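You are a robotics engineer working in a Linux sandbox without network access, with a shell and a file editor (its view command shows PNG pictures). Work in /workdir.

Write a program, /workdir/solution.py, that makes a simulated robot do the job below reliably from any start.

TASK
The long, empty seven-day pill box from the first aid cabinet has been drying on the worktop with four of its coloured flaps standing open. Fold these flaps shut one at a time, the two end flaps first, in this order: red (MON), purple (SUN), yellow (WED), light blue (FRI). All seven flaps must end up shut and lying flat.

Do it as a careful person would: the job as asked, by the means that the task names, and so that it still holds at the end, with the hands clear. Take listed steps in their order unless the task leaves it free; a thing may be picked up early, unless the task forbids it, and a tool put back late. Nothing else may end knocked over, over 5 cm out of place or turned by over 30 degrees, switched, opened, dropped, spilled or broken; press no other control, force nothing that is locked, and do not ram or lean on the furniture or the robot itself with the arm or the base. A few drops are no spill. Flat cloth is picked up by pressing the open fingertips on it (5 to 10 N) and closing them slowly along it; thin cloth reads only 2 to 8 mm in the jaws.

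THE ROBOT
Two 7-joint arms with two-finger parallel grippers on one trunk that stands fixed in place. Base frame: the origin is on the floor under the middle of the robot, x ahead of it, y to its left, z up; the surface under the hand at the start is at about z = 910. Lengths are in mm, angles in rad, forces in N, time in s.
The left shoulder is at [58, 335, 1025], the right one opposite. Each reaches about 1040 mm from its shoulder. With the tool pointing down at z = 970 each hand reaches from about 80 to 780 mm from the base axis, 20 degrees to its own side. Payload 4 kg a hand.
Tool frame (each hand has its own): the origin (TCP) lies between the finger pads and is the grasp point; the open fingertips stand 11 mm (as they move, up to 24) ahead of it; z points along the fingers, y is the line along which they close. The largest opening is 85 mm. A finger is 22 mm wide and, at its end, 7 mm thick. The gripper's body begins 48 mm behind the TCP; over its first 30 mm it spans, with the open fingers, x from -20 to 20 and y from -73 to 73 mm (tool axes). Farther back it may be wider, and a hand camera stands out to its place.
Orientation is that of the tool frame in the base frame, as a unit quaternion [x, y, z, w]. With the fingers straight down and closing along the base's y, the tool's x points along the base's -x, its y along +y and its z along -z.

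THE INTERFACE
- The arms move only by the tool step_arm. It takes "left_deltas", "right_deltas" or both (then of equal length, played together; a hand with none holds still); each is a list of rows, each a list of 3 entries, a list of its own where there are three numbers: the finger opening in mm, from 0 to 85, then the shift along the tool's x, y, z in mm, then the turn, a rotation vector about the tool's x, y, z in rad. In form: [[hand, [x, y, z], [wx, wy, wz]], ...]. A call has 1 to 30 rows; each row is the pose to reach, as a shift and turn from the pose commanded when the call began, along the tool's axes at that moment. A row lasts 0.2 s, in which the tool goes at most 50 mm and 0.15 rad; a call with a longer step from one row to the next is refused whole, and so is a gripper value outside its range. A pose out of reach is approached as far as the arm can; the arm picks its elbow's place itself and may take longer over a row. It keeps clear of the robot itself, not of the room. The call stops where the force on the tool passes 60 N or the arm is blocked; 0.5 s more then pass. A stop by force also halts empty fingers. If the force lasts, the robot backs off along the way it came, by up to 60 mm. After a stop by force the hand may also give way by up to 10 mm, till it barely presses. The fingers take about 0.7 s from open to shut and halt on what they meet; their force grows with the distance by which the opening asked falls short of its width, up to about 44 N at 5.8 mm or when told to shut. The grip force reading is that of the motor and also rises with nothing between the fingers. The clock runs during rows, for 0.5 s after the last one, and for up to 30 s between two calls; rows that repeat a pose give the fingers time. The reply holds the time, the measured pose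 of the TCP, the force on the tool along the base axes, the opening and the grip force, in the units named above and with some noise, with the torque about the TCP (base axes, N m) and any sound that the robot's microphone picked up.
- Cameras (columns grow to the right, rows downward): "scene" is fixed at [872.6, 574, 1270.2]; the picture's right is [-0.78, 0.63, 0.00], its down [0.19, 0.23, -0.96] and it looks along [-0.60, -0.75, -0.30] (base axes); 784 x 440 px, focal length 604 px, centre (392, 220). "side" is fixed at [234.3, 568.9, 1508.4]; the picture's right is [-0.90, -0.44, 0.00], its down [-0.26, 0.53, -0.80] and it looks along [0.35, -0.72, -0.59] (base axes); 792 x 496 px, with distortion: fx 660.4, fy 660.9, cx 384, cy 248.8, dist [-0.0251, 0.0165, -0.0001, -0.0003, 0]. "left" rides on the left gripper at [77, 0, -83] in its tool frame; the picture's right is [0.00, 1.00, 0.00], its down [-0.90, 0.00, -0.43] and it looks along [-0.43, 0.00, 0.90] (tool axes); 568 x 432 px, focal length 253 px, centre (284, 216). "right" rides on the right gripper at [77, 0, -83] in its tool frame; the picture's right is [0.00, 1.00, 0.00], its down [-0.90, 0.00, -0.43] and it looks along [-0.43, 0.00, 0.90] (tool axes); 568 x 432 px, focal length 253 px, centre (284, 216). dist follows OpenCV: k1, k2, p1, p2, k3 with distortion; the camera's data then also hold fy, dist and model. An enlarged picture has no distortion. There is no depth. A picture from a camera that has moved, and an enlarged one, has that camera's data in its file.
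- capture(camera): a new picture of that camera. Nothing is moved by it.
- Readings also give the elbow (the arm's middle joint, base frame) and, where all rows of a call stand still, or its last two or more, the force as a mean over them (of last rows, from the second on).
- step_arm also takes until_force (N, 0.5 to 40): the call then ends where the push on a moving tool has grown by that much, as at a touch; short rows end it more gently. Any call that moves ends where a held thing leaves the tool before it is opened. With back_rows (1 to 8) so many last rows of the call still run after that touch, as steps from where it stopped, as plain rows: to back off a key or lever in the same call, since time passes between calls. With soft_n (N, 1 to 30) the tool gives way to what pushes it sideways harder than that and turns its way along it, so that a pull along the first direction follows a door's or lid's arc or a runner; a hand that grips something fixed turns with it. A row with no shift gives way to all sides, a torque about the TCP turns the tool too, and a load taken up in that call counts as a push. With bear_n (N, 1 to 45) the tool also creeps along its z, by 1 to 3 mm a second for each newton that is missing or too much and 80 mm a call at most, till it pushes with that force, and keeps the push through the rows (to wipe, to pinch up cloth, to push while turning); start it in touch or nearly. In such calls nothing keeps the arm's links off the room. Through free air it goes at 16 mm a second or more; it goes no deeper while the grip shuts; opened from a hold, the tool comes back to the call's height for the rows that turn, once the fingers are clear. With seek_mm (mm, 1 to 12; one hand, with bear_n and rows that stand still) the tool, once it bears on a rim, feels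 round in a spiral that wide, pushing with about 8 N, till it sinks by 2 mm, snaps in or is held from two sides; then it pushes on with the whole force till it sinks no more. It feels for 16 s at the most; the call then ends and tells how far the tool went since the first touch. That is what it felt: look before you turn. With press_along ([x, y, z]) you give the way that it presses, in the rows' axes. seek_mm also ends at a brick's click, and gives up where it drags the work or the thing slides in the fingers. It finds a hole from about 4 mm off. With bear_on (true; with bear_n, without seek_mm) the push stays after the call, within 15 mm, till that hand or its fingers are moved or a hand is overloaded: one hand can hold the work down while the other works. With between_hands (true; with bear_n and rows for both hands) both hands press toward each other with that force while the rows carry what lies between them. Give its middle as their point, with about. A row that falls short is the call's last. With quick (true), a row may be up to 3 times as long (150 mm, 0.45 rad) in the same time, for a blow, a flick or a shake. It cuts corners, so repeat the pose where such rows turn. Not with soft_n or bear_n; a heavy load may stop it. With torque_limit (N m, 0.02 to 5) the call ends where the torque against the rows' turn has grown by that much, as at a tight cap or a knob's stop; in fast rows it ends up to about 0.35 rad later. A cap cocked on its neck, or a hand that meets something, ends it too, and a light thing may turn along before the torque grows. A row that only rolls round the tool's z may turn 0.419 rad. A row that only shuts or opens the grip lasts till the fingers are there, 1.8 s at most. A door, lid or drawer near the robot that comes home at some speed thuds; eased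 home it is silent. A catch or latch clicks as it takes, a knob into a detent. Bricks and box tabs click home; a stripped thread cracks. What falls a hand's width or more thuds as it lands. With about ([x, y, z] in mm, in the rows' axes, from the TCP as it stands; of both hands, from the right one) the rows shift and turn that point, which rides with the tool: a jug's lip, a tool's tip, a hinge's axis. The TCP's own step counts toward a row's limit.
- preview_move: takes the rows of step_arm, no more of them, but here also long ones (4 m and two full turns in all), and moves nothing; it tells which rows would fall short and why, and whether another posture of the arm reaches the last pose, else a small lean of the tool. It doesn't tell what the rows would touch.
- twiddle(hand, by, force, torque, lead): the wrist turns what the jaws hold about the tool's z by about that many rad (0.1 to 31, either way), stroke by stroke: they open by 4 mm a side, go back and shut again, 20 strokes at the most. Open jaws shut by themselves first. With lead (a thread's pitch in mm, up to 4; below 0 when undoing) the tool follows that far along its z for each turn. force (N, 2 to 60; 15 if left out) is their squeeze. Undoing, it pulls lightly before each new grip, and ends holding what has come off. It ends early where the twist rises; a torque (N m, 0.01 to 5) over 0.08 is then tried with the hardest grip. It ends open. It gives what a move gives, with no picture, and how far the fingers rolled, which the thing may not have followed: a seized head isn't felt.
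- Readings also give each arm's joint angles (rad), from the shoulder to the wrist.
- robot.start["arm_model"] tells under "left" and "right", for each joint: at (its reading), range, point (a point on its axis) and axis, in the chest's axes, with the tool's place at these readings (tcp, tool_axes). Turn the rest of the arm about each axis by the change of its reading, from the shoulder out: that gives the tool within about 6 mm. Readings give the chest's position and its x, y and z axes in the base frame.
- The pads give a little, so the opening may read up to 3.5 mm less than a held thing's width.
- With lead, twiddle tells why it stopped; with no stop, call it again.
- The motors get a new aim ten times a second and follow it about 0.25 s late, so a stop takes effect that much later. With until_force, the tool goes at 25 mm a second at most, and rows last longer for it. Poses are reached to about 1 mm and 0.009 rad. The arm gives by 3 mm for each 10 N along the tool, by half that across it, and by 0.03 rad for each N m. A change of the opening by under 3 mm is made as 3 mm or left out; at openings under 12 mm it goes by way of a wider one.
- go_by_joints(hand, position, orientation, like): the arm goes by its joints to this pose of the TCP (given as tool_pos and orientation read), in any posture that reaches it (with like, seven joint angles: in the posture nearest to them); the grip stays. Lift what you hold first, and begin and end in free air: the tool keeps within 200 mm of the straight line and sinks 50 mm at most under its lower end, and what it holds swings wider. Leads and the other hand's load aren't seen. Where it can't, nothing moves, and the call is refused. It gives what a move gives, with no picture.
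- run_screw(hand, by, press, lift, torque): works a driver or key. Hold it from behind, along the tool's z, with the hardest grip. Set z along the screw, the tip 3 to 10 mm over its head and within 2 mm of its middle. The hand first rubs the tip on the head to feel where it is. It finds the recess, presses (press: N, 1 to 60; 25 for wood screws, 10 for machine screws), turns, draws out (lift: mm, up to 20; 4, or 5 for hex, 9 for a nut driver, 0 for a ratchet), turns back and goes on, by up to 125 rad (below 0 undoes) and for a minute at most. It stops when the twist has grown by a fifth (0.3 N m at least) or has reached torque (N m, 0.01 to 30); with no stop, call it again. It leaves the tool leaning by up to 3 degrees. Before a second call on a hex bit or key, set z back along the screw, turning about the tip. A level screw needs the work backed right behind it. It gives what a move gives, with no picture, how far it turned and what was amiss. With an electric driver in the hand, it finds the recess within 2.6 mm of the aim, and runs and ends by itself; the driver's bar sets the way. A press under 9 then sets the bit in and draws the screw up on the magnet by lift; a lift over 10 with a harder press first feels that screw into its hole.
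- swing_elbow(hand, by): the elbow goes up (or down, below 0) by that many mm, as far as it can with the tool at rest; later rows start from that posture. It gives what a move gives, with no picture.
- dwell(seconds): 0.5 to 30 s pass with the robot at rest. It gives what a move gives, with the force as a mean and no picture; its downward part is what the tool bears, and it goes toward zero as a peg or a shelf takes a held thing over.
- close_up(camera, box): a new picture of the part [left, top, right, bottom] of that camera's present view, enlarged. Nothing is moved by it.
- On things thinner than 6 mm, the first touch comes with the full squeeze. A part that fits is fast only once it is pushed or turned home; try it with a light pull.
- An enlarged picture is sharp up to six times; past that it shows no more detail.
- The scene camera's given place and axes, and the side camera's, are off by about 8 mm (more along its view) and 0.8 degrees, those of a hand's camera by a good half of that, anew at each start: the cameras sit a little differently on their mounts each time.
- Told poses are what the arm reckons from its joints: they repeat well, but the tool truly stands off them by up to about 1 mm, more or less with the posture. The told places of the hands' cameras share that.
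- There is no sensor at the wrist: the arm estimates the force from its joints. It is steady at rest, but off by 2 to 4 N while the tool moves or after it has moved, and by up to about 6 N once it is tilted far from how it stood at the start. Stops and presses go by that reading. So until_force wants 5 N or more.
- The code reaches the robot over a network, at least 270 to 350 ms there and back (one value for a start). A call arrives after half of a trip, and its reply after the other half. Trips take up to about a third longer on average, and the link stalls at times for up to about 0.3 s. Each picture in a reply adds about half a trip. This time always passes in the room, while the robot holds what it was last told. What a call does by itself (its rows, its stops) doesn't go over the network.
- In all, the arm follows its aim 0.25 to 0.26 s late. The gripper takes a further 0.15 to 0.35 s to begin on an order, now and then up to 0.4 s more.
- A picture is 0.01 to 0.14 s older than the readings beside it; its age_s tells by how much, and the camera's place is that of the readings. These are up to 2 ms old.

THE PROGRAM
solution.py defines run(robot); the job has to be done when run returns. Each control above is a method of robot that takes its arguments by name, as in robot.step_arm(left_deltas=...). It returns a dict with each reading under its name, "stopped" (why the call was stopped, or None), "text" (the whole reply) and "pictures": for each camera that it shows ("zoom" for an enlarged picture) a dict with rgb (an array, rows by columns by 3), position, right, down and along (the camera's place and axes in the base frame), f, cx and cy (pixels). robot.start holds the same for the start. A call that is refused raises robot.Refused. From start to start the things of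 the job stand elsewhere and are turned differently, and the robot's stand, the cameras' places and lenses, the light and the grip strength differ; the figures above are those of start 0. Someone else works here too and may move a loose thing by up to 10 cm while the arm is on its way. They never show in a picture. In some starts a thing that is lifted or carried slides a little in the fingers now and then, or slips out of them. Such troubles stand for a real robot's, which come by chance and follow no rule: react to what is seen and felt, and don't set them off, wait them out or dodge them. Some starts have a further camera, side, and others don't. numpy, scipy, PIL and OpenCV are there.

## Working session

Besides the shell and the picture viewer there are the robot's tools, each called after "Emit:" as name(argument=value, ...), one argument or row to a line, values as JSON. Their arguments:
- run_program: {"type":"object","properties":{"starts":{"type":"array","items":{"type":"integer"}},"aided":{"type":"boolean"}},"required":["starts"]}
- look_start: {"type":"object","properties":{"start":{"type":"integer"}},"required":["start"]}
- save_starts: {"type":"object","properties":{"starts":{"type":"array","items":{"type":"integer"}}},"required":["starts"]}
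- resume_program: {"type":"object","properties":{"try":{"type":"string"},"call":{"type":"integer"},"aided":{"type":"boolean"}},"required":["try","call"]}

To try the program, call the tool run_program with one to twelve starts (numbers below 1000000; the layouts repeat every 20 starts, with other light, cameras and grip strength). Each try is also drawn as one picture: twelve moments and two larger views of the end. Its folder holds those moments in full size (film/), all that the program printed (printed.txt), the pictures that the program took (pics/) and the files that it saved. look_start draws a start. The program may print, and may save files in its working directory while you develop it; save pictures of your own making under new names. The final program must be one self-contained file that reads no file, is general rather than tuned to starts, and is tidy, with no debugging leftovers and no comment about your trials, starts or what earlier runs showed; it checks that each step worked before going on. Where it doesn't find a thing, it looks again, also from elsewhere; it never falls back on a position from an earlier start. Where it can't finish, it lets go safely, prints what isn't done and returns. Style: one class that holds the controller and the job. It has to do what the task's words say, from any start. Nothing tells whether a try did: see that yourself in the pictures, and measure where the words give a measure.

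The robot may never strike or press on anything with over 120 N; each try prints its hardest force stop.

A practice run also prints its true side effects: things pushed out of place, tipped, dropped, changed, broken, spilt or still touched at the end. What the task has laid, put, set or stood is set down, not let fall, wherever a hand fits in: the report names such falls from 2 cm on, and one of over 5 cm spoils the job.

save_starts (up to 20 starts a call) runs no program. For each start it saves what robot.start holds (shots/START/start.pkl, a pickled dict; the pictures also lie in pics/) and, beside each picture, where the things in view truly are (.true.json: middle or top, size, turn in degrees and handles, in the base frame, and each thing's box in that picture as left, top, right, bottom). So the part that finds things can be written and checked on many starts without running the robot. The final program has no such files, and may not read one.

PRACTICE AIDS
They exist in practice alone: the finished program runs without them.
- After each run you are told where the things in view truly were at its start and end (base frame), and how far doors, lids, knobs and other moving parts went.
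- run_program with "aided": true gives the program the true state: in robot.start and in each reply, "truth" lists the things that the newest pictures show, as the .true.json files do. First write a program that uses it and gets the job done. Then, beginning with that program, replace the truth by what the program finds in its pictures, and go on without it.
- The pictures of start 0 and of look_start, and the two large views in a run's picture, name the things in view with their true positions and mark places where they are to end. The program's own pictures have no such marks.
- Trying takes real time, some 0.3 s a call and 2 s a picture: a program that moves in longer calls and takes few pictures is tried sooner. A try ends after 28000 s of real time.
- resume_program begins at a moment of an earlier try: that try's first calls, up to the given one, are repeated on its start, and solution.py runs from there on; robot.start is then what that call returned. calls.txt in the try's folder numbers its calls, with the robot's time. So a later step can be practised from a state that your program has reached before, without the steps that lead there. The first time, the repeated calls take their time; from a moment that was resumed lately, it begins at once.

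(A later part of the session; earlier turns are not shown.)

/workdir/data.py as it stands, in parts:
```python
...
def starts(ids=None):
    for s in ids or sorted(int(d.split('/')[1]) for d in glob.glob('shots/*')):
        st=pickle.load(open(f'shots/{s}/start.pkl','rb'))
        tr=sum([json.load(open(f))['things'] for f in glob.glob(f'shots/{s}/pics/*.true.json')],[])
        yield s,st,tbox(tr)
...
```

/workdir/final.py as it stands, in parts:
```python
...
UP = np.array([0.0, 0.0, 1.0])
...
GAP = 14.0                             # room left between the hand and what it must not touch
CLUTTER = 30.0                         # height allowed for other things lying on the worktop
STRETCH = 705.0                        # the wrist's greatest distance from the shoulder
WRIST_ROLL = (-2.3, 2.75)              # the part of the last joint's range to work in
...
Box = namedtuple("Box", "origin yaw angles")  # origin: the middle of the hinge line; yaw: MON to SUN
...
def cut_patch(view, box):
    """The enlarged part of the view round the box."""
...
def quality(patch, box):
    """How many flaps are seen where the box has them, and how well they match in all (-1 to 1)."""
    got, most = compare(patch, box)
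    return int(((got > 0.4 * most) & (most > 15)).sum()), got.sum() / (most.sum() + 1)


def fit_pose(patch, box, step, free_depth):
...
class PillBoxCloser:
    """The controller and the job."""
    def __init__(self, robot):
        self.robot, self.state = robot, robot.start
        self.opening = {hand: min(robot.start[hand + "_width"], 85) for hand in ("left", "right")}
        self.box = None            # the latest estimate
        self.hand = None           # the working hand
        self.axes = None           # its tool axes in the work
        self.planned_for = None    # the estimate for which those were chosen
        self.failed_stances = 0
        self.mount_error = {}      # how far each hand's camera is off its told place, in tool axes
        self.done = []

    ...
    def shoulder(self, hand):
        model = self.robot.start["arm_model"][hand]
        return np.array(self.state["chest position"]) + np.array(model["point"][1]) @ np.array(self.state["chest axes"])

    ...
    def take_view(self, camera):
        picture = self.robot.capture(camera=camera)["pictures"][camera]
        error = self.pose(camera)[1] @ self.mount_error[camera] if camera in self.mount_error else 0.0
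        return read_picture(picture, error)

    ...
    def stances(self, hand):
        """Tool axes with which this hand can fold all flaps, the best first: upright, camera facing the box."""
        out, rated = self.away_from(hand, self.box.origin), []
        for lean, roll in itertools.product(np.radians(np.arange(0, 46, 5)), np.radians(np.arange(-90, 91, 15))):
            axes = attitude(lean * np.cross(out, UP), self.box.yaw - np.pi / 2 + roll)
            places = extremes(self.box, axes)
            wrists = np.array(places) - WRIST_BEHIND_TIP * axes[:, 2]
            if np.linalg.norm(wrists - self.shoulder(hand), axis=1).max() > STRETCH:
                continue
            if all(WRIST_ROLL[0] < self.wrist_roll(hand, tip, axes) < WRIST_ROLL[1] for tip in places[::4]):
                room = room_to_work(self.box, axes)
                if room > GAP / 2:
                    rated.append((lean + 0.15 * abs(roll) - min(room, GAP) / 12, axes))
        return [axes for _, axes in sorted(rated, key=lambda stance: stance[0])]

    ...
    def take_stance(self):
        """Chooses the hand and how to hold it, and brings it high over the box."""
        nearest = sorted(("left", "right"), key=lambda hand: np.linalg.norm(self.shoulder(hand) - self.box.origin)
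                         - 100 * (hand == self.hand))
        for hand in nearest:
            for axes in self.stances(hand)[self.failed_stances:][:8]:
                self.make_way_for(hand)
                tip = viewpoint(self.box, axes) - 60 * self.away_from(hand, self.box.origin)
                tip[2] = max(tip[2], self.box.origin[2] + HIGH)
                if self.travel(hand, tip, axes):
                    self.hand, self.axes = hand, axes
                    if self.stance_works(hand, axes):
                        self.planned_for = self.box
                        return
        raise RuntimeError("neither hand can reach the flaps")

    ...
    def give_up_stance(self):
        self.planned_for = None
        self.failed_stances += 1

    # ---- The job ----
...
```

View /workdir/runs/005_start9/film.png

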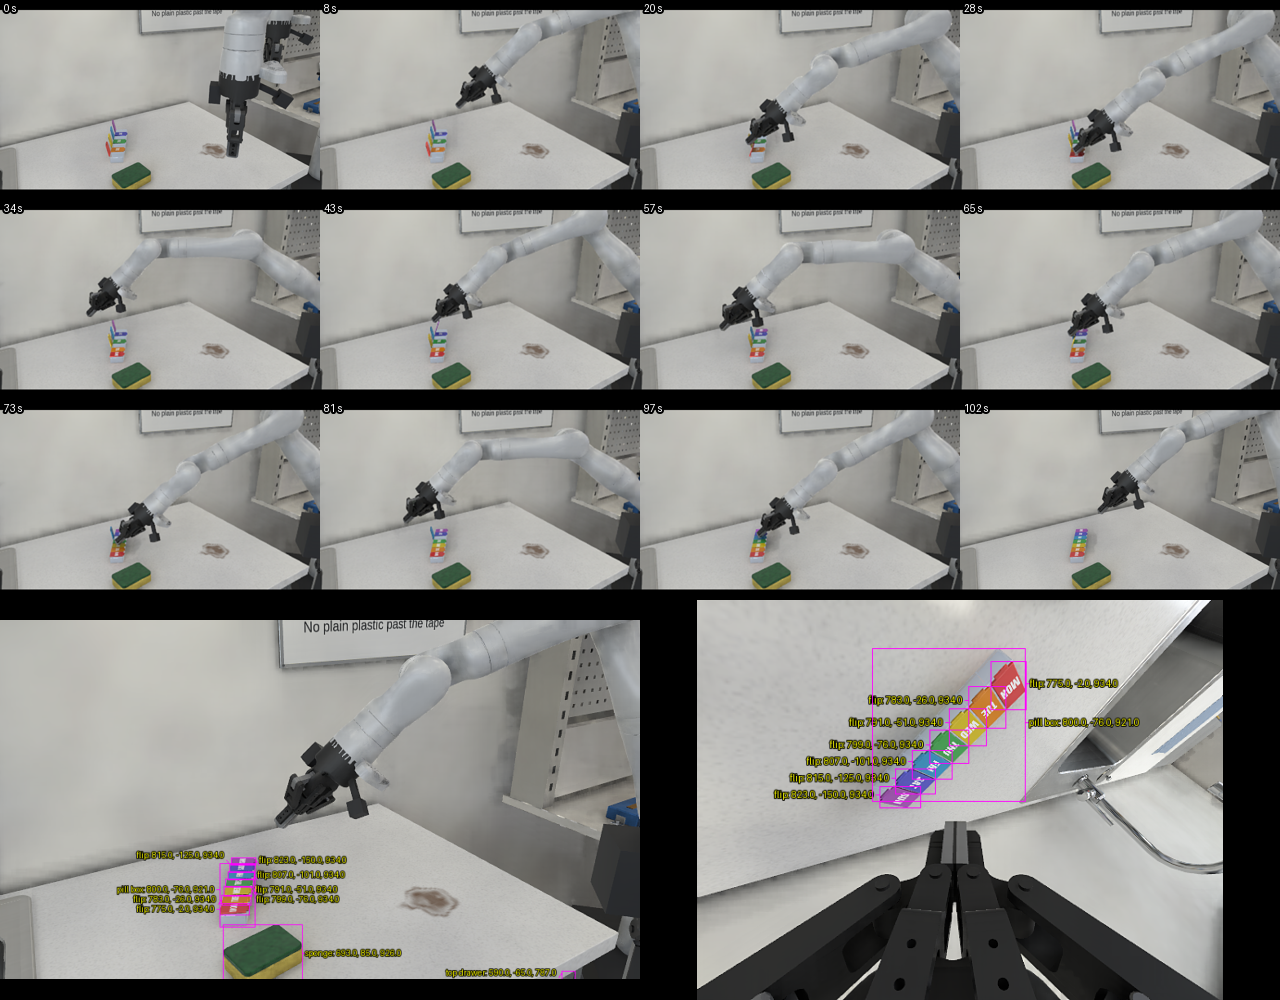

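```bash
cd /workdir && python3 - <<'E'
s=open('final.py').read()
s=s.replace("STRETCH = 705.0                        # the wrist's greatest distance from the shoulder",
"STRETCH = (690.0, 724.0)               # the wrist's distance from the shoulder: comfortable, and at most")
s=s.replace("        self.failed_stances = 0\n","        self.rejected = []         # tool axes with which the arm could not follow\n")
s=s.replace("""            if np.linalg.norm(wrists - self.shoulder(hand), axis=1).max() > STRETCH:
                continue
""","""            stretch = np.linalg.norm(wrists - self.shoulder(hand), axis=1).max()
            if stretch > STRETCH[1] or any(np.allclose(axes, other, atol=0.1) for other in self.rejected):
                continue
""")
s=s.replace("rated.append((lean + 0.15 * abs(roll) - min(room, GAP) / 12, axes))",
"cost = lean + 0.15 * abs(roll) + max(stretch - STRETCH[0], 0) / 200 - min(room, GAP) / 12\n                    rated.append((cost, axes))")
s=s.replace("self.stances(hand)[self.failed_stances:][:8]","self.stances(hand)[:8]")
s=s.replace("        self.failed_stances += 1\n","        self.rejected.append(self.axes)\n")
s=s.replace("np.arange(0, 46, 5)","np.arange(0, 56, 5)")
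open('final.py','w').write(s)
E
cat > debug_tail.py <<'E'


# ---- development wrapper ----
import pickle, time
class Spy:
    def __init__(s, r):
        s._r = r; s.start = r.start; s.Refused = r.Refused; s.truth = r.start.get('truth'); s.pics = []
    def __getattr__(s, n):
        f = getattr(s._r, n)
        def g(**k):
            try:
                out = f(**k)
            except s.Refused as e:
                print('   REFUSED', n, str(e)[:200]); raise
            if out.get('truth'): s.truth = out['truth']
            if n == 'capture': s.pics.append((out['pictures'][k['camera']], out.get('truth')))
            if out.get('stopped') and 'touch' not in str(out['stopped']) and 'until' not in str(out['stopped']): print('   stopped', n, out['stopped'][:100])
            if n == 'preview_move' and 'short' in out['text']: print('   preview:', out['text'][:200])
            return out
        return g
def true_origin(tr):
    P = {tuple(t['pivot']) for t in tr or [] if t['name'] == 'flip'}
    return np.mean(list(P), axis=0) if len(P) == 7 else None
class Dbg(PillBoxCloser):
    def err(s, box):
        o = true_origin(s.robot.truth)
        if box is None: return None
        return (box.origin.round(1).tolist() if o is None else ('err', (box.origin - o).round(1).tolist())), round(float(np.degrees(box.yaw)), 1), tuple(int(a) for a in box.angles)
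    def measure(s):
        b = super().measure(); print('  t%.0f measure' % s.state['t'], s.err(b)); return b
    def search(s):
        print('  SEARCH'); b = super().search(); print('  found', s.err(b)); return b
    def still_there(s):
        patch = cut_patch(s.take_view(s.hand), s.box)
        box = fit_pose(patch, s.box, 2.0, False); q = quality(patch, box); d = np.linalg.norm(box.origin - s.box.origin)
        print('  still %d %.2f %.1f' % (q[0], q[1], d))
        return q[1] > 0.3 and d < 7
    def calibrate(s):
        r = super().calibrate(); print('  calibrated', r, {k: v.round(1).tolist() for k, v in s.mount_error.items()}, s.err(s.box)); return r
    def take_stance(s):
        super().take_stance(); print('  stance', s.hand, 'lean %.0f' % np.degrees(np.arccos(-s.axes[2, 2])), np.round(s.state[s.hand + '_joint angles'], 2))
    def give_up_stance(s):
        print('  GIVE UP', s.state['text'][:300]); super().give_up_stance()
    def fold(s, day, force):
        r = super().fold(day, force); print('  fold', day, r); return r
def run(robot):
    spy = Spy(robot); j = Dbg(spy); j.run()
    print('t', j.state['t'])
    pickle.dump(spy.pics, open('caps.pkl', 'wb'))
E
python3 t_final.py plan; cat final.py debug_tail.py > solution.py
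```

```text
0 err 3 -0.1 left 61 lean 0 roll 0 room 15.7 j7 -1.01 0.9 0.9
1 err 3 0.3 left 58 lean 0 roll -30 room 15.9 j7 -1.93 0.9 0.8
2 err 1 0.2 right 78 lean 0 roll 0 room 15.7 j7 0.14 1.0 1.0
3 err 15 -0.2 left 60 lean 0 roll 0 room 15.7 j7 1.57 0.7 0.7
4 err 11 -0.5 right 86 lean 5 roll 0 room 15.1 j7 -0.33 1.1 0.8
5 err 5 -0.0 right 62 lean 5 roll 15 room 22.1 j7 -2.11 1.3 0.8
6 err 10 -0.2 right 72 lean 5 roll 0 room 14.5 j7 1.01 1.0 0.9
7 err 10 -0.4 left 67 lean 0 roll 0 room 15.7 j7 -0.68 0.7 0.9
8 err 14 -0.0 right 56 lean 10 roll 0 room 13.7 j7 -0.18 0.9 0.8
9 err 11 -1.5 right 3 lean 40 roll -30 room 16.1 j7 2.57 0.7 0.4
10 err 10 0.5 right 51 lean 5 roll -15 room 22.0 j7 1.78 0.6 0.8
11 err 2 0.1 right 65 lean 0 roll -45 room 16.3 j7 2.60 1.3 0.8
12 err 16 0.7 left 59 lean 5 roll 0 room 14.6 j7 -0.87 0.9 0.8
13 err 24 1.0 right 24 lean 35 roll 45 room 15.6 j7 -2.02 0.8 0.7
14 err 7 0.8 left 59 lean 0 roll 0 room 15.7 j7 -1.18 1.0 0.8
15 err 9 0.1 left 66 lean 0 roll 0 room 15.7 j7 1.12 0.7 0.9
16 err 4 -0.4 left 68 lean 0 roll 30 room 15.9 j7 2.43 1.0 0.9
17 err 19 0.4 left 61 lean 10 roll 15 room 22.2 j7 2.51 0.7 0.9
18 err 7 0.4 right 25 lean 25 roll -15 room 15.7 j7 0.77 1.2 0.7
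19 err 9 0.4 right 76 lean 0 roll 0 room 15.7 j7 0.03 1.1 0.9
```

Emit:
run_program(
  starts=[0,9,13,8],
  aided=true,
)

```text
start 0: the program ran to its end; ended at 117 s after 56 calls; force stops 0; side effects: none; picture: runs/007_start0/film.png
truly, at the start (base frame, mm): flip middle [601.0, 40.0, 955.0], turned to 100.0 degrees (shut 0.0, open 125.0); flip middle [515.0, 170.0, 955.0], turned to 100.0 degrees (shut 0.0, open 125.0); flip middle [572.0, 84.0, 955.0], turned to 100.0 degrees (shut 0.0, open 125.0); flip middle [544.0, 127.0, 955.0], turned to 100.0 degrees (shut 0.0, open 125.0); flip middle [551.0, 163.0, 934.0], turned to -0.0 degrees (shut 0.0, open 125.0); flip middle [580.0, 120.0, 934.0], turned to -0.0 degrees (shut 0.0, open 125.0); pill box middle [579.0, 119.0, 921.0], turned 124.0 degrees; flip middle [609.0, 77.0, 934.0], turned to -0.0 degrees (shut 0.0, open 125.0); sponge middle [764.0, 155.0, 926.0]
truly, at the end (base frame, mm): flip middle [624.0, 55.0, 934.0], turned to -0.0 degrees (shut 0.0, open 125.0); flip middle [538.0, 185.0, 934.0], turned to -0.0 degrees (shut 0.0, open 125.0); flip middle [595.0, 99.0, 934.0], turned to -0.0 degrees (shut 0.0, open 125.0); flip middle [566.0, 142.0, 934.0], turned to -0.0 degrees (shut 0.0, open 125.0); flip middle [552.0, 164.0, 934.0], turned to -0.0 degrees (shut 0.0, open 125.0); flip middle [581.0, 120.0, 934.0], turned to -0.0 degrees (shut 0.0, open 125.0); pill box middle [580.0, 120.0, 921.0], turned 124.0 degrees; flip middle [609.0, 77.0, 934.0], turned to -0.0 degrees (shut 0.0, open 125.0); sponge middle [764.0, 155.0, 926.0]; top drawer middle [661.0, 5.0, 787.0], slid to 0.0 (shut 0.0, open 475.0)
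truly, parts that move: flip turns from 0 (shut) to 125 (open) degrees: 100 at the start, -0 to 100 on the way, -0 at the end; flip turns from 0 (shut) to 125 (open) degrees: 100 at the start, 100 to 100 on the way, 100 at the end; flip turns from 0 (shut) to 125 (open) degrees: 100 at the start, 100 to 100 on the way, 100 at the end; flip turns from 0 (shut) to 125 (open) degrees: 100 at the start, 100 to 100 on the way, 100 at the end; flip turns from 0 (shut) to 125 (open) degrees: -0 at the start, -0 to -0 on the way, -0 at the end; flip turns from 0 (shut) to 125 (open) degrees: -0 at the start, -0 to -0 on the way, -0 at the end; flip turns from 0 (shut) to 125 (open) degrees: -0 at the start, -0 to -0 on the way, -0 at the end; top drawer slides from 0 (shut) to 475 (open) mm: 0 at the start, 0 to 0 on the way, 0 at the end
  stance left lean 0 [ 0.34  0.4  -0.22  1.17  0.09  1.58 -1.14]
  t19 measure (('err', [1.9, 0.3, 11.5]), 123.5, (100, 0, 100, 0, 100, 0, 100))
  t22 measure (('err', [2.1, 0.6, 12.5]), 123.5, (100, 0, 100, 0, 100, 0, 100))
  t26 measure (('err', [1.8, -0.5, 12.7]), 123.7, (100, 0, 100, 0, 100, 0, 100))
  t31 measure (('err', [-2.1, 2.8, 12.2]), 123.5, (100, 0, 100, 0, 100, 0, 100))
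  t34 measure (('err', [2.3, 0.7, 12.5]), 123.5, (100, 0, 100, 0, 100, 0, 100))
  calibrated True {'left': [1.3, 0.4, -11.3]} (('err', [0.8, 0.4, 1.2]), 123.5, (100, 0, 100, 0, 100, 0, 100))
  t36 measure (('err', [1.6, 0.1, 1.2]), 123.5, (100, 0, 100, 0, 100, 0, 100))
  still 7 0.94 0.5
  still 6 0.98 0.4
   stopped step_arm stopped in row 19 (left hand): the force on the tool changed by as much as was asked; the commanded 
  fold 0 True
  t55 measure (('err', [1.4, 0.1, 1.0]), 123.8, (0, 0, 100, 0, 100, 0, 100))
MON is shut
  still 7 0.95 0.3
  still 7 0.97 0.4
   stopped step_arm stopped in row 19 (left hand): the force on the tool changed by as much as was asked; the commanded 
  fold 6 True
  t75 measure (('err', [1.4, 0.2, 1.2]), 123.4, (0, 0, 100, 0, 100, 0, 0))
SUN is shut
  still 7 0.89 0.1
  still 7 0.94 0.5
   stopped step_arm stopped in row 18 (left hand): the force on the tool changed by as much as was asked; the commanded 
  fold 2 True
  t94 measure (('err', [1.4, 0.1, 1.2]), 123.4, (0, 0, 0, 0, 100, 0, 0))
WED is shut
  still 7 0.89 0.1
  still 7 0.93 0.5
   stopped step_arm stopped in row 18 (left hand): the force on the tool changed by as much as was asked; the commanded 
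  fold 4 True
  t113 measure (('err', [1.2, 0.1, 1.2]), 123.3, (0, 0, 0, 0, 0, 0, 0))
FRI is shut
All seven flaps are shut and lie flat.
t 116.6

start 9: the program ran to its end; ended at 132 s after 60 calls; force stops 0; side effects: none; picture: runs/007_start9/film.png
truly, at the start (base frame, mm): flip middle [801.0, 6.0, 955.0], turned to 100.0 degrees (shut 0.0, open 125.0); flip middle [849.0, -143.0, 955.0], turned to 100.0 degrees (shut 0.0, open 125.0); flip middle [817.0, -44.0, 955.0], turned to 100.0 degrees (shut 0.0, open 125.0); flip middle [833.0, -94.0, 955.0], turned to 100.0 degrees (shut 0.0, open 125.0); sponge middle [693.0, 85.0, 926.0]; top drawer middle [590.0, -65.0, 787.0], slid to 0.0 (shut 0.0, open 475.0); flip middle [784.0, -27.0, 934.0], turned to -0.0 degrees (shut 0.0, open 125.0)
truly, at the end (base frame, mm): flip middle [775.0, -3.0, 934.0], turned to -0.0 degrees (shut 0.0, open 125.0); flip middle [823.0, -151.0, 934.0], turned to -0.0 degrees (shut 0.0, open 125.0); flip middle [791.0, -52.0, 934.0], turned to -0.0 degrees (shut 0.0, open 125.0); flip middle [807.0, -102.0, 934.0], turned to -0.0 degrees (shut 0.0, open 125.0); flip middle [799.0, -77.0, 934.0], turned to -0.0 degrees (shut 0.0, open 125.0); flip middle [815.0, -126.0, 934.0], turned to -0.0 degrees (shut 0.0, open 125.0); flip middle [783.0, -27.0, 934.0], turned to -0.0 degrees (shut 0.0, open 125.0); pill box middle [800.0, -77.0, 921.0], turned -72.0 degrees; sponge middle [693.0, 85.0, 926.0]; top drawer middle [590.0, -65.0, 787.0], slid to 0.0 (shut 0.0, open 475.0)
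truly, parts that move: flip turns from 0 (shut) to 125 (open) degrees: 100 at the start, -0 to 100 on the way, -0 at the end; flip turns from 0 (shut) to 125 (open) degrees: 100 at the start, -0 to 100 on the way, -0 at the end; flip turns from 0 (shut) to 125 (open) degrees: 100 at the start, -0 to 100 on the way, -0 at the end; flip turns from 0 (shut) to 125 (open) degrees: 100 at the start, -0 to 100 on the way, -0 at the end; top drawer slides from 0 (shut) to 475 (open) mm: 0 at the start, 0 to 0 on the way, 0 at the end; flip turns from 0 (shut) to 125 (open) degrees: -0 at the start, -0 to -0 on the way, -0 at the end; flip turns from 0 (shut) to 125 (open) degrees: -0 at the start, -0 to -0 on the way, -0 at the end; flip turns from 0 (shut) to 125 (open) degrees: -0 at the start, -0 to -0 on the way, -0 at the end
  stance right lean 40 [ 0.1   0.5  -0.3   1.27  0.2   0.7   2.5 ]
  t12 measure (('err', [3.4, -0.8, -4.1]), -72.8, (100, 0, 100, 0, 100, 0, 100))
  t15 measure (('err', [2.9, -0.3, -3.9]), -72.8, (100, 0, 100, 0, 100, 0, 100))
  t20 measure (('err', [1.9, 1.5, -4.5]), -72.9, (100, 0, 100, 0, 100, 0, 100))
  t24 measure (('err', [1.4, -1.0, -4.1]), -72.7, (100, 0, 100, 0, 100, 0, 100))
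  t28 measure (('err', [3.0, -0.3, -3.8]), -72.9, (100, 0, 100, 0, 100, 0, 100))
  calibrated True {'right': [0.5, -2.1, 4.2]} (('err', [1.0, 0.6, 0.3]), -72.9, (100, 0, 100, 0, 100, 0, 100))
  t31 measure (('err', [1.1, 0.8, 0.3]), -72.9, (100, 0, 100, 0, 100, 0, 100))
  still 4 0.97 2.1
  still 4 0.99 2.2
   stopped step_arm stopped in row 17 (right hand): the force on the tool changed by as much as was asked; the commanded
  fold 0 True
  t56 measure (('err', [1.9, 0.7, 0.3]), -73.1, (0, 0, 100, 0, 100, 0, 100))
MON is shut
  still 3 1.00 1.5
  still 3 0.98 1.4
   stopped step_arm stopped in row 17 (right hand): the force on the tool changed by as much as was asked; the commanded
  fold 6 True
  t80 measure (('err', [1.2, 0.3, 0.8]), -72.9, (0, 0, 100, 0, 100, 0, 0))
SUN is shut
  still 5 0.97 1.9
  still 6 0.95 1.9
   stopped step_arm stopped in row 17 (right hand): the force on the tool changed by as much as was asked; the commanded
  fold 2 True
  t105 measure (('err', [1.2, 0.2, 0.8]), -72.9, (0, 0, 0, 0, 100, 0, 0))
WED is shut
  still 4 0.98 1.5
  still 5 0.96 1.7
   stopped step_arm stopped in row 18 (right hand): the force on the tool changed by as much as was asked; the commanded
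  fold 4 True
  t128 measure (('err', [0.8, 0.4, 0.8]), -73.0, (0, 0, 0, 0, 0, 0, 0))
FRI is shut
All seven flaps are shut and lie flat.
t 131.6

start 13: the program ran to its end; ended at 140 s after 61 calls; force stops 0; side effects: none; picture: runs/007_start13/film.png
truly, at the start (base frame, mm): flip middle [752.0, -74.0, 955.0], turned to 100.0 degrees (shut 0.0, open 125.0); flip middle [833.0, -208.0, 955.0], turned to 100.0 degrees (shut 0.0, open 125.0); flip middle [779.0, -119.0, 955.0], turned to 100.0 degrees (shut 0.0, open 125.0); flip middle [806.0, -163.0, 955.0], turned to 100.0 degrees (shut 0.0, open 125.0); sponge middle [764.0, 156.0, 926.0]; flip middle [743.0, -110.0, 934.0], turned to -0.0 degrees (shut 0.0, open 125.0); top drawer middle [661.0, 6.0, 787.0], slid to 0.0 (shut 0.0, open 475.0); flip middle [770.0, -155.0, 934.0], turned to -0.0 degrees (shut 0.0, open 125.0); pill box middle [771.0, -154.0, 921.0], turned -59.0 degrees
truly, at the end (base frame, mm): flip middle [730.0, -88.0, 934.0], turned to -0.0 degrees (shut 0.0, open 125.0); flip middle [810.0, -222.0, 934.0], turned to -0.0 degrees (shut 0.0, open 125.0); flip middle [756.0, -132.0, 934.0], turned to -0.0 degrees (shut 0.0, open 125.0); flip middle [783.0, -177.0, 934.0], turned to -0.0 degrees (shut 0.0, open 125.0); flip middle [743.0, -110.0, 934.0], turned to -0.0 degrees (shut 0.0, open 125.0); flip middle [770.0, -155.0, 934.0], turned to -0.0 degrees (shut 0.0, open 125.0); flip middle [797.0, -199.0, 934.0], turned to -0.0 degrees (shut 0.0, open 125.0); pill box middle [771.0, -154.0, 921.0], turned -59.0 degrees; top drawer middle [661.0, 6.0, 787.0], slid to 0.0 (shut 0.0, open 475.0); sponge middle [764.0, 156.0, 926.0]
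truly, parts that move: flip turns from 0 (shut) to 125 (open) degrees: 100 at the start, -0 to 100 on the way, -0 at the end; flip turns from 0 (shut) to 125 (open) degrees: 100 at the start, -0 to 100 on the way, -0 at the end; flip turns from 0 (shut) to 125 (open) degrees: 100 at the start, -0 to 100 on the way, -0 at the end; flip turns from 0 (shut) to 125 (open) degrees: 100 at the start, -0 to 100 on the way, -0 at the end; flip turns from 0 (shut) to 125 (open) degrees: -0 at the start, -0 to -0 on the way, -0 at the end; top drawer slides from 0 (shut) to 475 (open) mm: 0 at the start, 0 to 0 on the way, 0 at the end; flip turns from 0 (shut) to 125 (open) degrees: -0 at the start, -0 to -0 on the way, -0 at the end; flip turns from 0 (shut) to 125 (open) degrees: -0 at the start, -0 to -0 on the way, -0 at the end
  stance right lean 35 [ 0.07  0.26 -0.26  1.57  0.17  0.73 -2.2 ]
  t23 measure (('err', [-2.2, 2.7, -9.7]), -58.7, (100, 0, 95, 0, 100, 0, 100))
  stance right lean 30 [-0.02  0.47 -0.38  1.25  0.23  0.92  2.54]
  t39 measure (('err', [2.7, 7.0, -3.8]), -58.4, (100, 0, 100, 0, 100, 0, 100))
  t42 measure (('err', [2.5, 6.9, -3.2]), -58.4, (100, 0, 100, 0, 100, 0, 100))
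  t47 measure (('err', [6.7, 2.9, -2.2]), -58.5, (100, 0, 100, 0, 100, 0, 100))
   preview: right hand would fall short: row 1 (row 1: joint 4 at its end (1 is at the shoulder); short by 14.0 mm and 0.157 rad; no clear posture reaches the last pose from here; it does with the tool turned by 
  t51 measure (('err', [2.5, 6.8, -3.8]), -58.5, (100, 0, 100, 0, 100, 0, 100))
  calibrated True {'right': [0.1, 5.8, 4.5]} (('err', [-0.4, 0.7, -1.0]), -58.5, (100, 0, 100, 0, 100, 0, 100))
  t54 measure (('err', [-0.5, 0.7, -1.2]), -58.5, (100, 0, 100, 0, 100, 0, 100))
  still 7 0.94 1.5
  still 7 0.95 1.8
   stopped step_arm stopped in row 16 (right hand): the force on the tool changed by as much as was asked; the commanded
  fold 0 True
  t75 measure (('err', [-0.5, 0.9, -1.2]), -58.5, (0, 0, 100, 0, 100, 0, 100))
MON is shut
  still 4 0.99 1.0
  still 5 0.99 0.1
   stopped step_arm stopped in row 17 (right hand): the force on the tool changed by as much as was asked; the commanded
  fold 6 True
  t96 measure (('err', [-0.5, 0.6, -1.2]), -58.5, (0, 0, 100, 0, 100, 0, 0))
SUN is shut
  still 7 0.91 0.7
  still 7 0.89 0.7
   stopped step_arm stopped in row 16 (right hand): the force on the tool changed by as much as was asked; the commanded
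  fold 2 True
  t116 measure (('err', [-0.5, 0.7, -1.4]), -58.5, (0, 0, 0, 0, 100, 0, 0))
WED is shut
  still 6 0.95 0.5
  still 6 0.90 0.8
   stopped step_arm stopped in row 16 (right hand): the force on the tool changed by as much as was asked; the commanded
  fold 4 True
  t136 measure (('err', [-0.6, 0.6, -0.1]), -58.4, (0, 0, 0, 0, 0, 0, 0))
FRI is shut
All seven flaps are shut and lie flat.
t 140.1

start 8: the program ran to its end; ended at 117 s after 56 calls; force stops 0; side effects: none; picture: runs/007_start8/film.png
truly, at the start (base frame, mm): flip middle [651.0, -93.0, 955.0], turned to 100.0 degrees (shut 0.0, open 125.0); flip middle [603.0, 56.0, 955.0], turned to 100.0 degrees (shut 0.0, open 125.0); flip middle [635.0, -43.0, 955.0], turned to 100.0 degrees (shut 0.0, open 125.0); flip middle [619.0, 6.0, 955.0], turned to 100.0 degrees (shut 0.0, open 125.0); flip middle [636.0, 39.0, 934.0], turned to -0.0 degrees (shut 0.0, open 125.0); flip middle [652.0, -10.0, 934.0], turned to -0.0 degrees (shut 0.0, open 125.0); flip middle [668.0, -60.0, 934.0], turned to -0.0 degrees (shut 0.0, open 125.0); pill box middle [651.0, -11.0, 921.0], turned 108.0 degrees
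truly, at the end (base frame, mm): flip middle [678.0, -84.0, 934.0], turned to -0.0 degrees (shut 0.0, open 125.0); flip middle [630.0, 64.0, 934.0], turned to -0.0 degrees (shut 0.0, open 125.0); flip middle [662.0, -35.0, 934.0], turned to -0.0 degrees (shut 0.0, open 125.0); flip middle [646.0, 15.0, 934.0], turned to -0.0 degrees (shut 0.0, open 125.0); flip middle [654.0, -10.0, 934.0], turned to -0.0 degrees (shut 0.0, open 125.0); flip middle [670.0, -59.0, 934.0], turned to -0.0 degrees (shut 0.0, open 125.0); flip middle [638.0, 39.0, 934.0], turned to -0.0 degrees (shut 0.0, open 125.0); pill box middle [653.0, -10.0, 921.0], turned 108.0 degrees; sponge middle [764.0, 85.0, 926.0]; top drawer middle [661.0, -65.0, 787.0], slid to 0.0 (shut 0.0, open 475.0)
truly, parts that move: flip turns from 0 (shut) to 125 (open) degrees: 100 at the start, 100 to 100 on the way, 100 at the end; flip turns from 0 (shut) to 125 (open) degrees: 100 at the start, 100 to 100 on the way, 100 at the end; flip turns from 0 (shut) to 125 (open) degrees: 100 at the start, 100 to 100 on the way, 100 at the end; flip turns from 0 (shut) to 125 (open) degrees: 100 at the start, 100 to 100 on the way, 100 at the end; flip turns from 0 (shut) to 125 (open) degrees: -0 at the start, -0 to -0 on the way, -0 at the end; flip turns from 0 (shut) to 125 (open) degrees: -0 at the start, -0 to -0 on the way, -0 at the end; flip turns from 0 (shut) to 125 (open) degrees: -0 at the start, -0 to -0 on the way, -0 at the end; top drawer slides from 0 (shut) to 475 (open) mm: 0 at the start, 0 to 0 on the way, 0 at the end
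  stance right lean 10 [ 0.43  0.49 -0.1   1.04  0.06  1.44 -0.2 ]
  t16 measure (('err', [-2.0, 3.3, 5.4]), 107.8, (100, 0, 100, 0, 100, 0, 100))
  t19 measure (('err', [-1.4, 2.8, 5.4]), 108.0, (100, 0, 100, 0, 100, 0, 100))
  t24 measure (('err', [-4.1, 0.0, 4.0]), 107.9, (100, 0, 100, 0, 100, 0, 100))
  t28 measure (('err', [-3.0, 2.3, 4.2]), 107.9, (100, 0, 100, 0, 100, 0, 100))
  t31 measure (('err', [-1.4, 2.8, 5.2]), 107.9, (100, 0, 100, 0, 100, 0, 100))
  calibrated True {'right': [-0.2, -4.0, -4.2]} (('err', [0.5, -0.5, 0.7]), 107.9, (100, 0, 100, 0, 100, 0, 100))
  t34 measure (('err', [0.6, -0.8, 1.2]), 107.9, (100, 0, 100, 0, 100, 0, 100))
  still 7 0.92 0.6
  still 7 0.94 0.2
   stopped step_arm stopped in row 21 (right hand): the force on the tool changed by as much as was asked; the commanded
  fold 0 True
  t53 measure (('err', [0.0, -0.2, 1.0]), 108.4, (0, 0, 100, 0, 100, 0, 100))
MON is shut
  still 7 0.89 0.6
  still 7 0.95 0.8
   stopped step_arm stopped in row 20 (right hand): the force on the tool changed by as much as was asked; the commanded
  fold 6 True
  t73 measure (('err', [-0.0, -0.5, 1.2]), 108.1, (0, 0, 100, 0, 100, 0, 0))
SUN is shut
  still 7 0.89 0.1
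  still 7 0.90 0.1
   stopped step_arm stopped in row 19 (right hand): the force on the tool changed by as much as was asked; the commanded
  fold 2 True
  t94 measure (('err', [0.0, -0.3, 1.5]), 108.1, (0, 0, 0, 0, 100, 0, 0))
WED is shut
  still 7 0.81 0.1
  still 7 0.91 0.2
   stopped step_arm stopped in row 22 (right hand): the force on the tool changed by as much as was asked; the commanded
  fold 4 True
  t113 measure (('err', [0.1, -0.5, 1.2]), 108.1, (0, 0, 0, 0, 0, 0, 0))
FRI is shut
All seven flaps are shut and lie flat.
t 116.7
```

View /workdir/runs/007_start13/film.png

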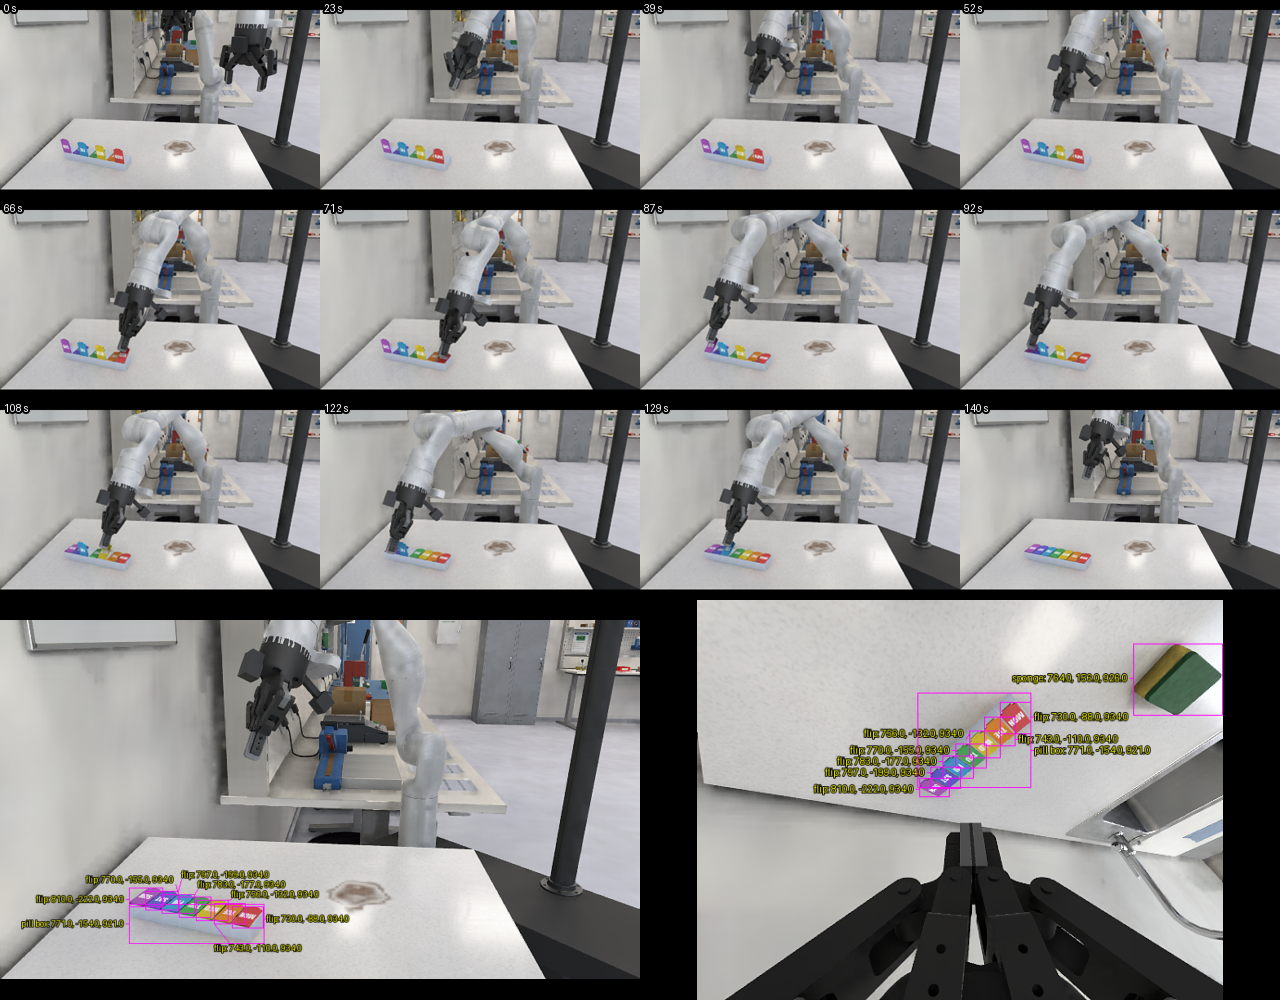

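```bash
cd /workdir && ls runs/007_start13 runs/007_start13/film | head -40; cat runs/007_start13/calls.txt | cut -c1-150 | head -30
```

```text
runs/007_start13:
calls.txt
caps.pkl
film
film.png
pics
printed.txt
solution.py

runs/007_start13/film:
00_0s.png
01_23s.png
02_39s.png
03_52s.png
04_66s.png
05_71s.png
06_87s.png
07_92s.png
08_108s.png
09_122s.png
10_129s.png
11_140s.png
1 5.0 s step_arm
2 7.4 s step_arm
3 22.6 s go_by_joints
4 22.9 s preview_move
5 23.3 s capture
6 39.3 s go_by_joints
7 39.7 s preview_move
8 40.1 s capture
9 41.0 s preview_move
10 42.5 s step_arm
11 42.9 s capture
12 43.9 s preview_move
13 46.7 s step_arm
14 47.1 s capture
15 47.9 s preview_move
16 48.3 s preview_move
17 51.4 s step_arm
18 51.8 s capture
19 53.5 s step_arm
20 53.8 s capture
21 56.3 s step_arm
22 56.8 s capture
23 59.5 s step_arm
24 60.0 s capture
25 66.0 s step_arm
26 67.0 s step_arm
27 71.2 s step_arm
28 72.8 s step_arm
29 74.7 s step_arm
30 75.0 s capture
```

```bash
cd /workdir && cat > t_cover.py <<'E'
from data import *
import final as F, sys, itertools
from multiprocessing import Pool
class R: pass
A=(100.,0,100.,0,100.,0,100.)
if 'list' in sys.argv:
  for s,st,b in starts(range(20)):
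    r=R(); r.start=st; j=F.PillBoxCloser(r)
    d=[np.linalg.norm((j.shoulder(h)-b.origin)[:2]) for h in ('left','right')]
    tr=sum([json.load(open(f))['things'] for f in glob.glob(f'shots/{s}/pics/*.true.json')],[])
    dr=[t['centre'] for t in tr if t['name']=='sponge'][:1]
    print(s,b.origin.round(),np.degrees(b.yaw).round(),np.round(d),dr,list(st['pictures']))
st=pickle.load(open('shots/0/start.pkl','rb'))
def cell(a):
    x,y,yaw=a; r=R(); r.start=st; j=F.PillBoxCloser(r); j.box=F.Box(np.array([x,y,933.]),np.radians(yaw),A)
    return [len(j.stances(h)) for h in ('left','right')]
if 'grid' in sys.argv:
  with Pool(8) as p:
    for x,y in [(420,0),(700,0),(760,0),(790,0),(820,0),(850,0),(760,-150),(800,-150),(840,-150),(880,-150),(840,200),(880,200)]:
        res=p.map(cell,[(x,y,yaw) for yaw in range(-180,180,20)])
        print(x,y,' '.join('%2d/%-2d'%tuple(v) for v in res))
E
nproc; python3 t_cover.py list; time OMP_NUM_THREADS=1 python3 t_cover.py grid
```

```text
2
0 [562. 108. 933.] 124.0 [552. 666.] [[764.0, 155.0, 926.0]] ['scene', 'right', 'left', 'side']
1 [448.  30. 933.] -168.0 [495. 532.] [[728.0, 120.0, 926.0]] ['scene', 'right', 'left', 'side']
2 [349. -86. 933.] 138.0 [509. 373.] [[728.0, 120.0, 926.0]] ['scene', 'right', 'left', 'side']
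3 [432.   2. 933.] -42.0 [497. 503.] [] ['scene', 'right', 'left', 'side']
4 [592. -61. 933.] 99.0 [663. 601.] [[764.0, 155.0, 926.0]] ['scene', 'right', 'left', 'side']
5 [524. -14. 933.] -11.0 [580. 562.] [[764.0, 85.0, 926.0]] ['scene', 'right', 'left', 'side']
6 [528. -17. 933.] -179.0 [585. 568.] [[728.0, 120.0, 926.0]] ['scene', 'right', 'left', 'side']
7 [499. 117. 933.] 103.0 [482. 631.] [[728.0, 120.0, 926.0]] ['scene', 'right', 'left', 'side']
8 [631. -17. 933.] 108.0 [669. 651.] [] ['scene', 'right', 'left', 'side']
9 [820. -70. 933.] -72.0 [861. 802.] [[693.0, 85.0, 926.0]] ['scene', 'right', 'left', 'side']
10 [ 609. -193.  933.] -140.0 [760. 560.] [[728.0, 120.0, 926.0]] ['scene', 'right', 'left', 'side']
11 [ 481. -160.  933.] -55.0 [649. 457.] [[764.0, 85.0, 926.0]] ['scene', 'right', 'left', 'side']
12 [525.  20. 933.] 107.0 [562. 583.] [[728.0, 49.0, 926.0]] ['scene', 'right', 'left', 'side']
13 [ 790. -143.  933.] -59.0 [870. 748.] [[764.0, 156.0, 926.0]] ['scene', 'right', 'left', 'side']
14 [493.  75. 933.] 125.0 [508. 593.] [[728.0, 120.0, 926.0]] ['scene', 'right', 'left', 'side']
15 [509.  20. 933.] -10.0 [548. 575.] [[728.0, 120.0, 926.0]] ['scene', 'right', 'left', 'side']
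16 [548.  86. 933.] -107.0 [547. 644.] [] ['scene', 'right', 'left', 'side']
17 [612.  45. 933.] -98.0 [621. 670.] [] ['scene', 'right', 'left', 'side']
18 [ 730. -213.  933.] 159.0 [863. 674.] [[764.0, 85.0, 926.0]] ['scene', 'right', 'left', 'side']
19 [ 570. -152.  933.] 111.0 [704. 535.] [[764.0, 155.0, 926.0]] ['scene', 'right', 'left', 'side']
420 0 65/71 63/65 69/59 67/55 59/59 59/60 55/66 59/69 65/63 71/63 84/57 79/53 82/58 70/61 61/70 58/83 53/80 57/84
700 0  9/11 17/10 29/7  34/11 35/21 18/35 11/42  6/29  8/19 10/11 18/6  30/9  28/16 32/17 17/32  9/27  8/31  4/18
760 0  1/4   5/1   5/0  20/2  10/4   4/12  1/27  0/8   1/7   4/1   3/0  15/3  18/3  22/4   4/23  3/18  3/20  0/3 
790 0  0/0   0/0   1/0   1/0   2/0   0/2   0/8   0/1   0/1   0/0   0/0  10/0  14/0  16/2   2/17  0/14  0/15  0/0 
820 0  0/0   0/0   0/0   0/0   0/0   0/1   0/0   0/0   0/0   0/0   0/0   4/0  10/0  10/0   0/11  0/11  0/8   0/0 
850 0  0/0   0/0   0/0   0/0   0/0   0/0   0/0   0/0   0/0   0/0   0/0   2/0   5/0   5/0   0/5   0/8   0/3   0/0 
760 -150  0/9   0/7   0/9   0/12  0/29  0/40  0/37  0/18  0/11  0/6   0/9   6/10 10/16  4/30  0/27  0/32  0/21  0/11
800 -150  0/3   0/0   0/1   0/4   0/14  0/31  0/29  0/6   0/4   0/0   0/1   1/4   5/3   0/22  0/22  0/22  0/11  0/3 
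840 -150  0/0   0/0   0/0   0/0   0/3   0/12  0/1   0/0   0/0   0/0   0/0   0/0   0/0   0/15  0/17  0/16  0/0   0/0 
880 -150  0/0   0/0   0/0   0/0   0/0   0/1   0/0   0/0   0/0   0/0   0/0   0/0   0/0   0/5   0/10  0/11  0/0   0/0 
840 200  0/0   0/0   0/0   1/0  15/0   4/0   0/0   0/0   0/0   0/0   0/0   0/0  17/0  16/0  17/0   0/0   0/0   0/0 
880 200  0/0   0/0   0/0   0/0   1/0   0/0   0/0   0/0   0/0   0/0   0/0   0/0  10/0  12/0  11/0   0/0   0/0   0/0 
real	1m16.918s
user	2m31.994s
sys	0m0.140s
```

Emit:
save_starts(
  starts=[100,101,102,103,104,105,106,107,108,109,110,111,112,113,114,115,116,117,118,119],
)

```text
shots/100: start.pkl, pics/000_scene.true.json, pics/000_right.true.json, pics/000_left.true.json, pics/000_side.true.json
shots/101: start.pkl, pics/000_scene.true.json, pics/000_right.true.json, pics/000_left.true.json, pics/000_side.true.json
shots/102: start.pkl, pics/000_scene.true.json, pics/000_right.true.json, pics/000_left.true.json, pics/000_side.true.json
shots/103: start.pkl, pics/000_scene.true.json, pics/000_right.true.json, pics/000_left.true.json, pics/000_side.true.json
shots/104: start.pkl, pics/000_scene.true.json, pics/000_right.true.json, pics/000_left.true.json, pics/000_side.true.json
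shots/105: start.pkl, pics/000_scene.true.json, pics/000_right.true.json, pics/000_left.true.json, pics/000_side.true.json
shots/106: start.pkl, pics/000_scene.true.json, pics/000_right.true.json, pics/000_left.true.json, pics/000_side.true.json
shots/107: start.pkl, pics/000_scene.true.json, pics/000_right.true.json, pics/000_left.true.json, pics/000_side.true.json
shots/108: start.pkl, pics/000_scene.true.json, pics/000_right.true.json, pics/000_left.true.json, pics/000_side.true.json
shots/109: start.pkl, pics/000_scene.true.json, pics/000_right.true.json, pics/000_left.true.json, pics/000_side.true.json
shots/110: start.pkl, pics/000_scene.true.json, pics/000_right.true.json, pics/000_left.true.json, pics/000_side.true.json
shots/111: start.pkl, pics/000_scene.true.json, pics/000_right.true.json, pics/000_left.true.json, pics/000_side.true.json
shots/112: start.pkl, pics/000_scene.true.json, pics/000_right.true.json, pics/000_left.true.json, pics/000_side.true.json
shots/113: start.pkl, pics/000_scene.true.json, pics/000_right.true.json, pics/000_left.true.json, pics/000_side.true.json
shots/114: start.pkl, pics/000_scene.true.json, pics/000_right.true.json, pics/000_left.true.json, pics/000_side.true.json
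shots/115: start.pkl, pics/000_scene.true.json, pics/000_right.true.json, pics/000_left.true.json, pics/000_side.true.json
shots/116: start.pkl, pics/000_scene.true.json, pics/000_right.true.json, pics/000_left.true.json, pics/000_side.true.json
shots/117: start.pkl, pics/000_scene.true.json, pics/000_right.true.json, pics/000_left.true.json, pics/000_side.true.json
shots/118: start.pkl, pics/000_scene.true.json, pics/000_right.true.json, pics/000_left.true.json, pics/000_side.true.json
shots/119: start.pkl, pics/000_scene.true.json, pics/000_right.true.json, pics/000_left.true.json, pics/000_side.true.json
```

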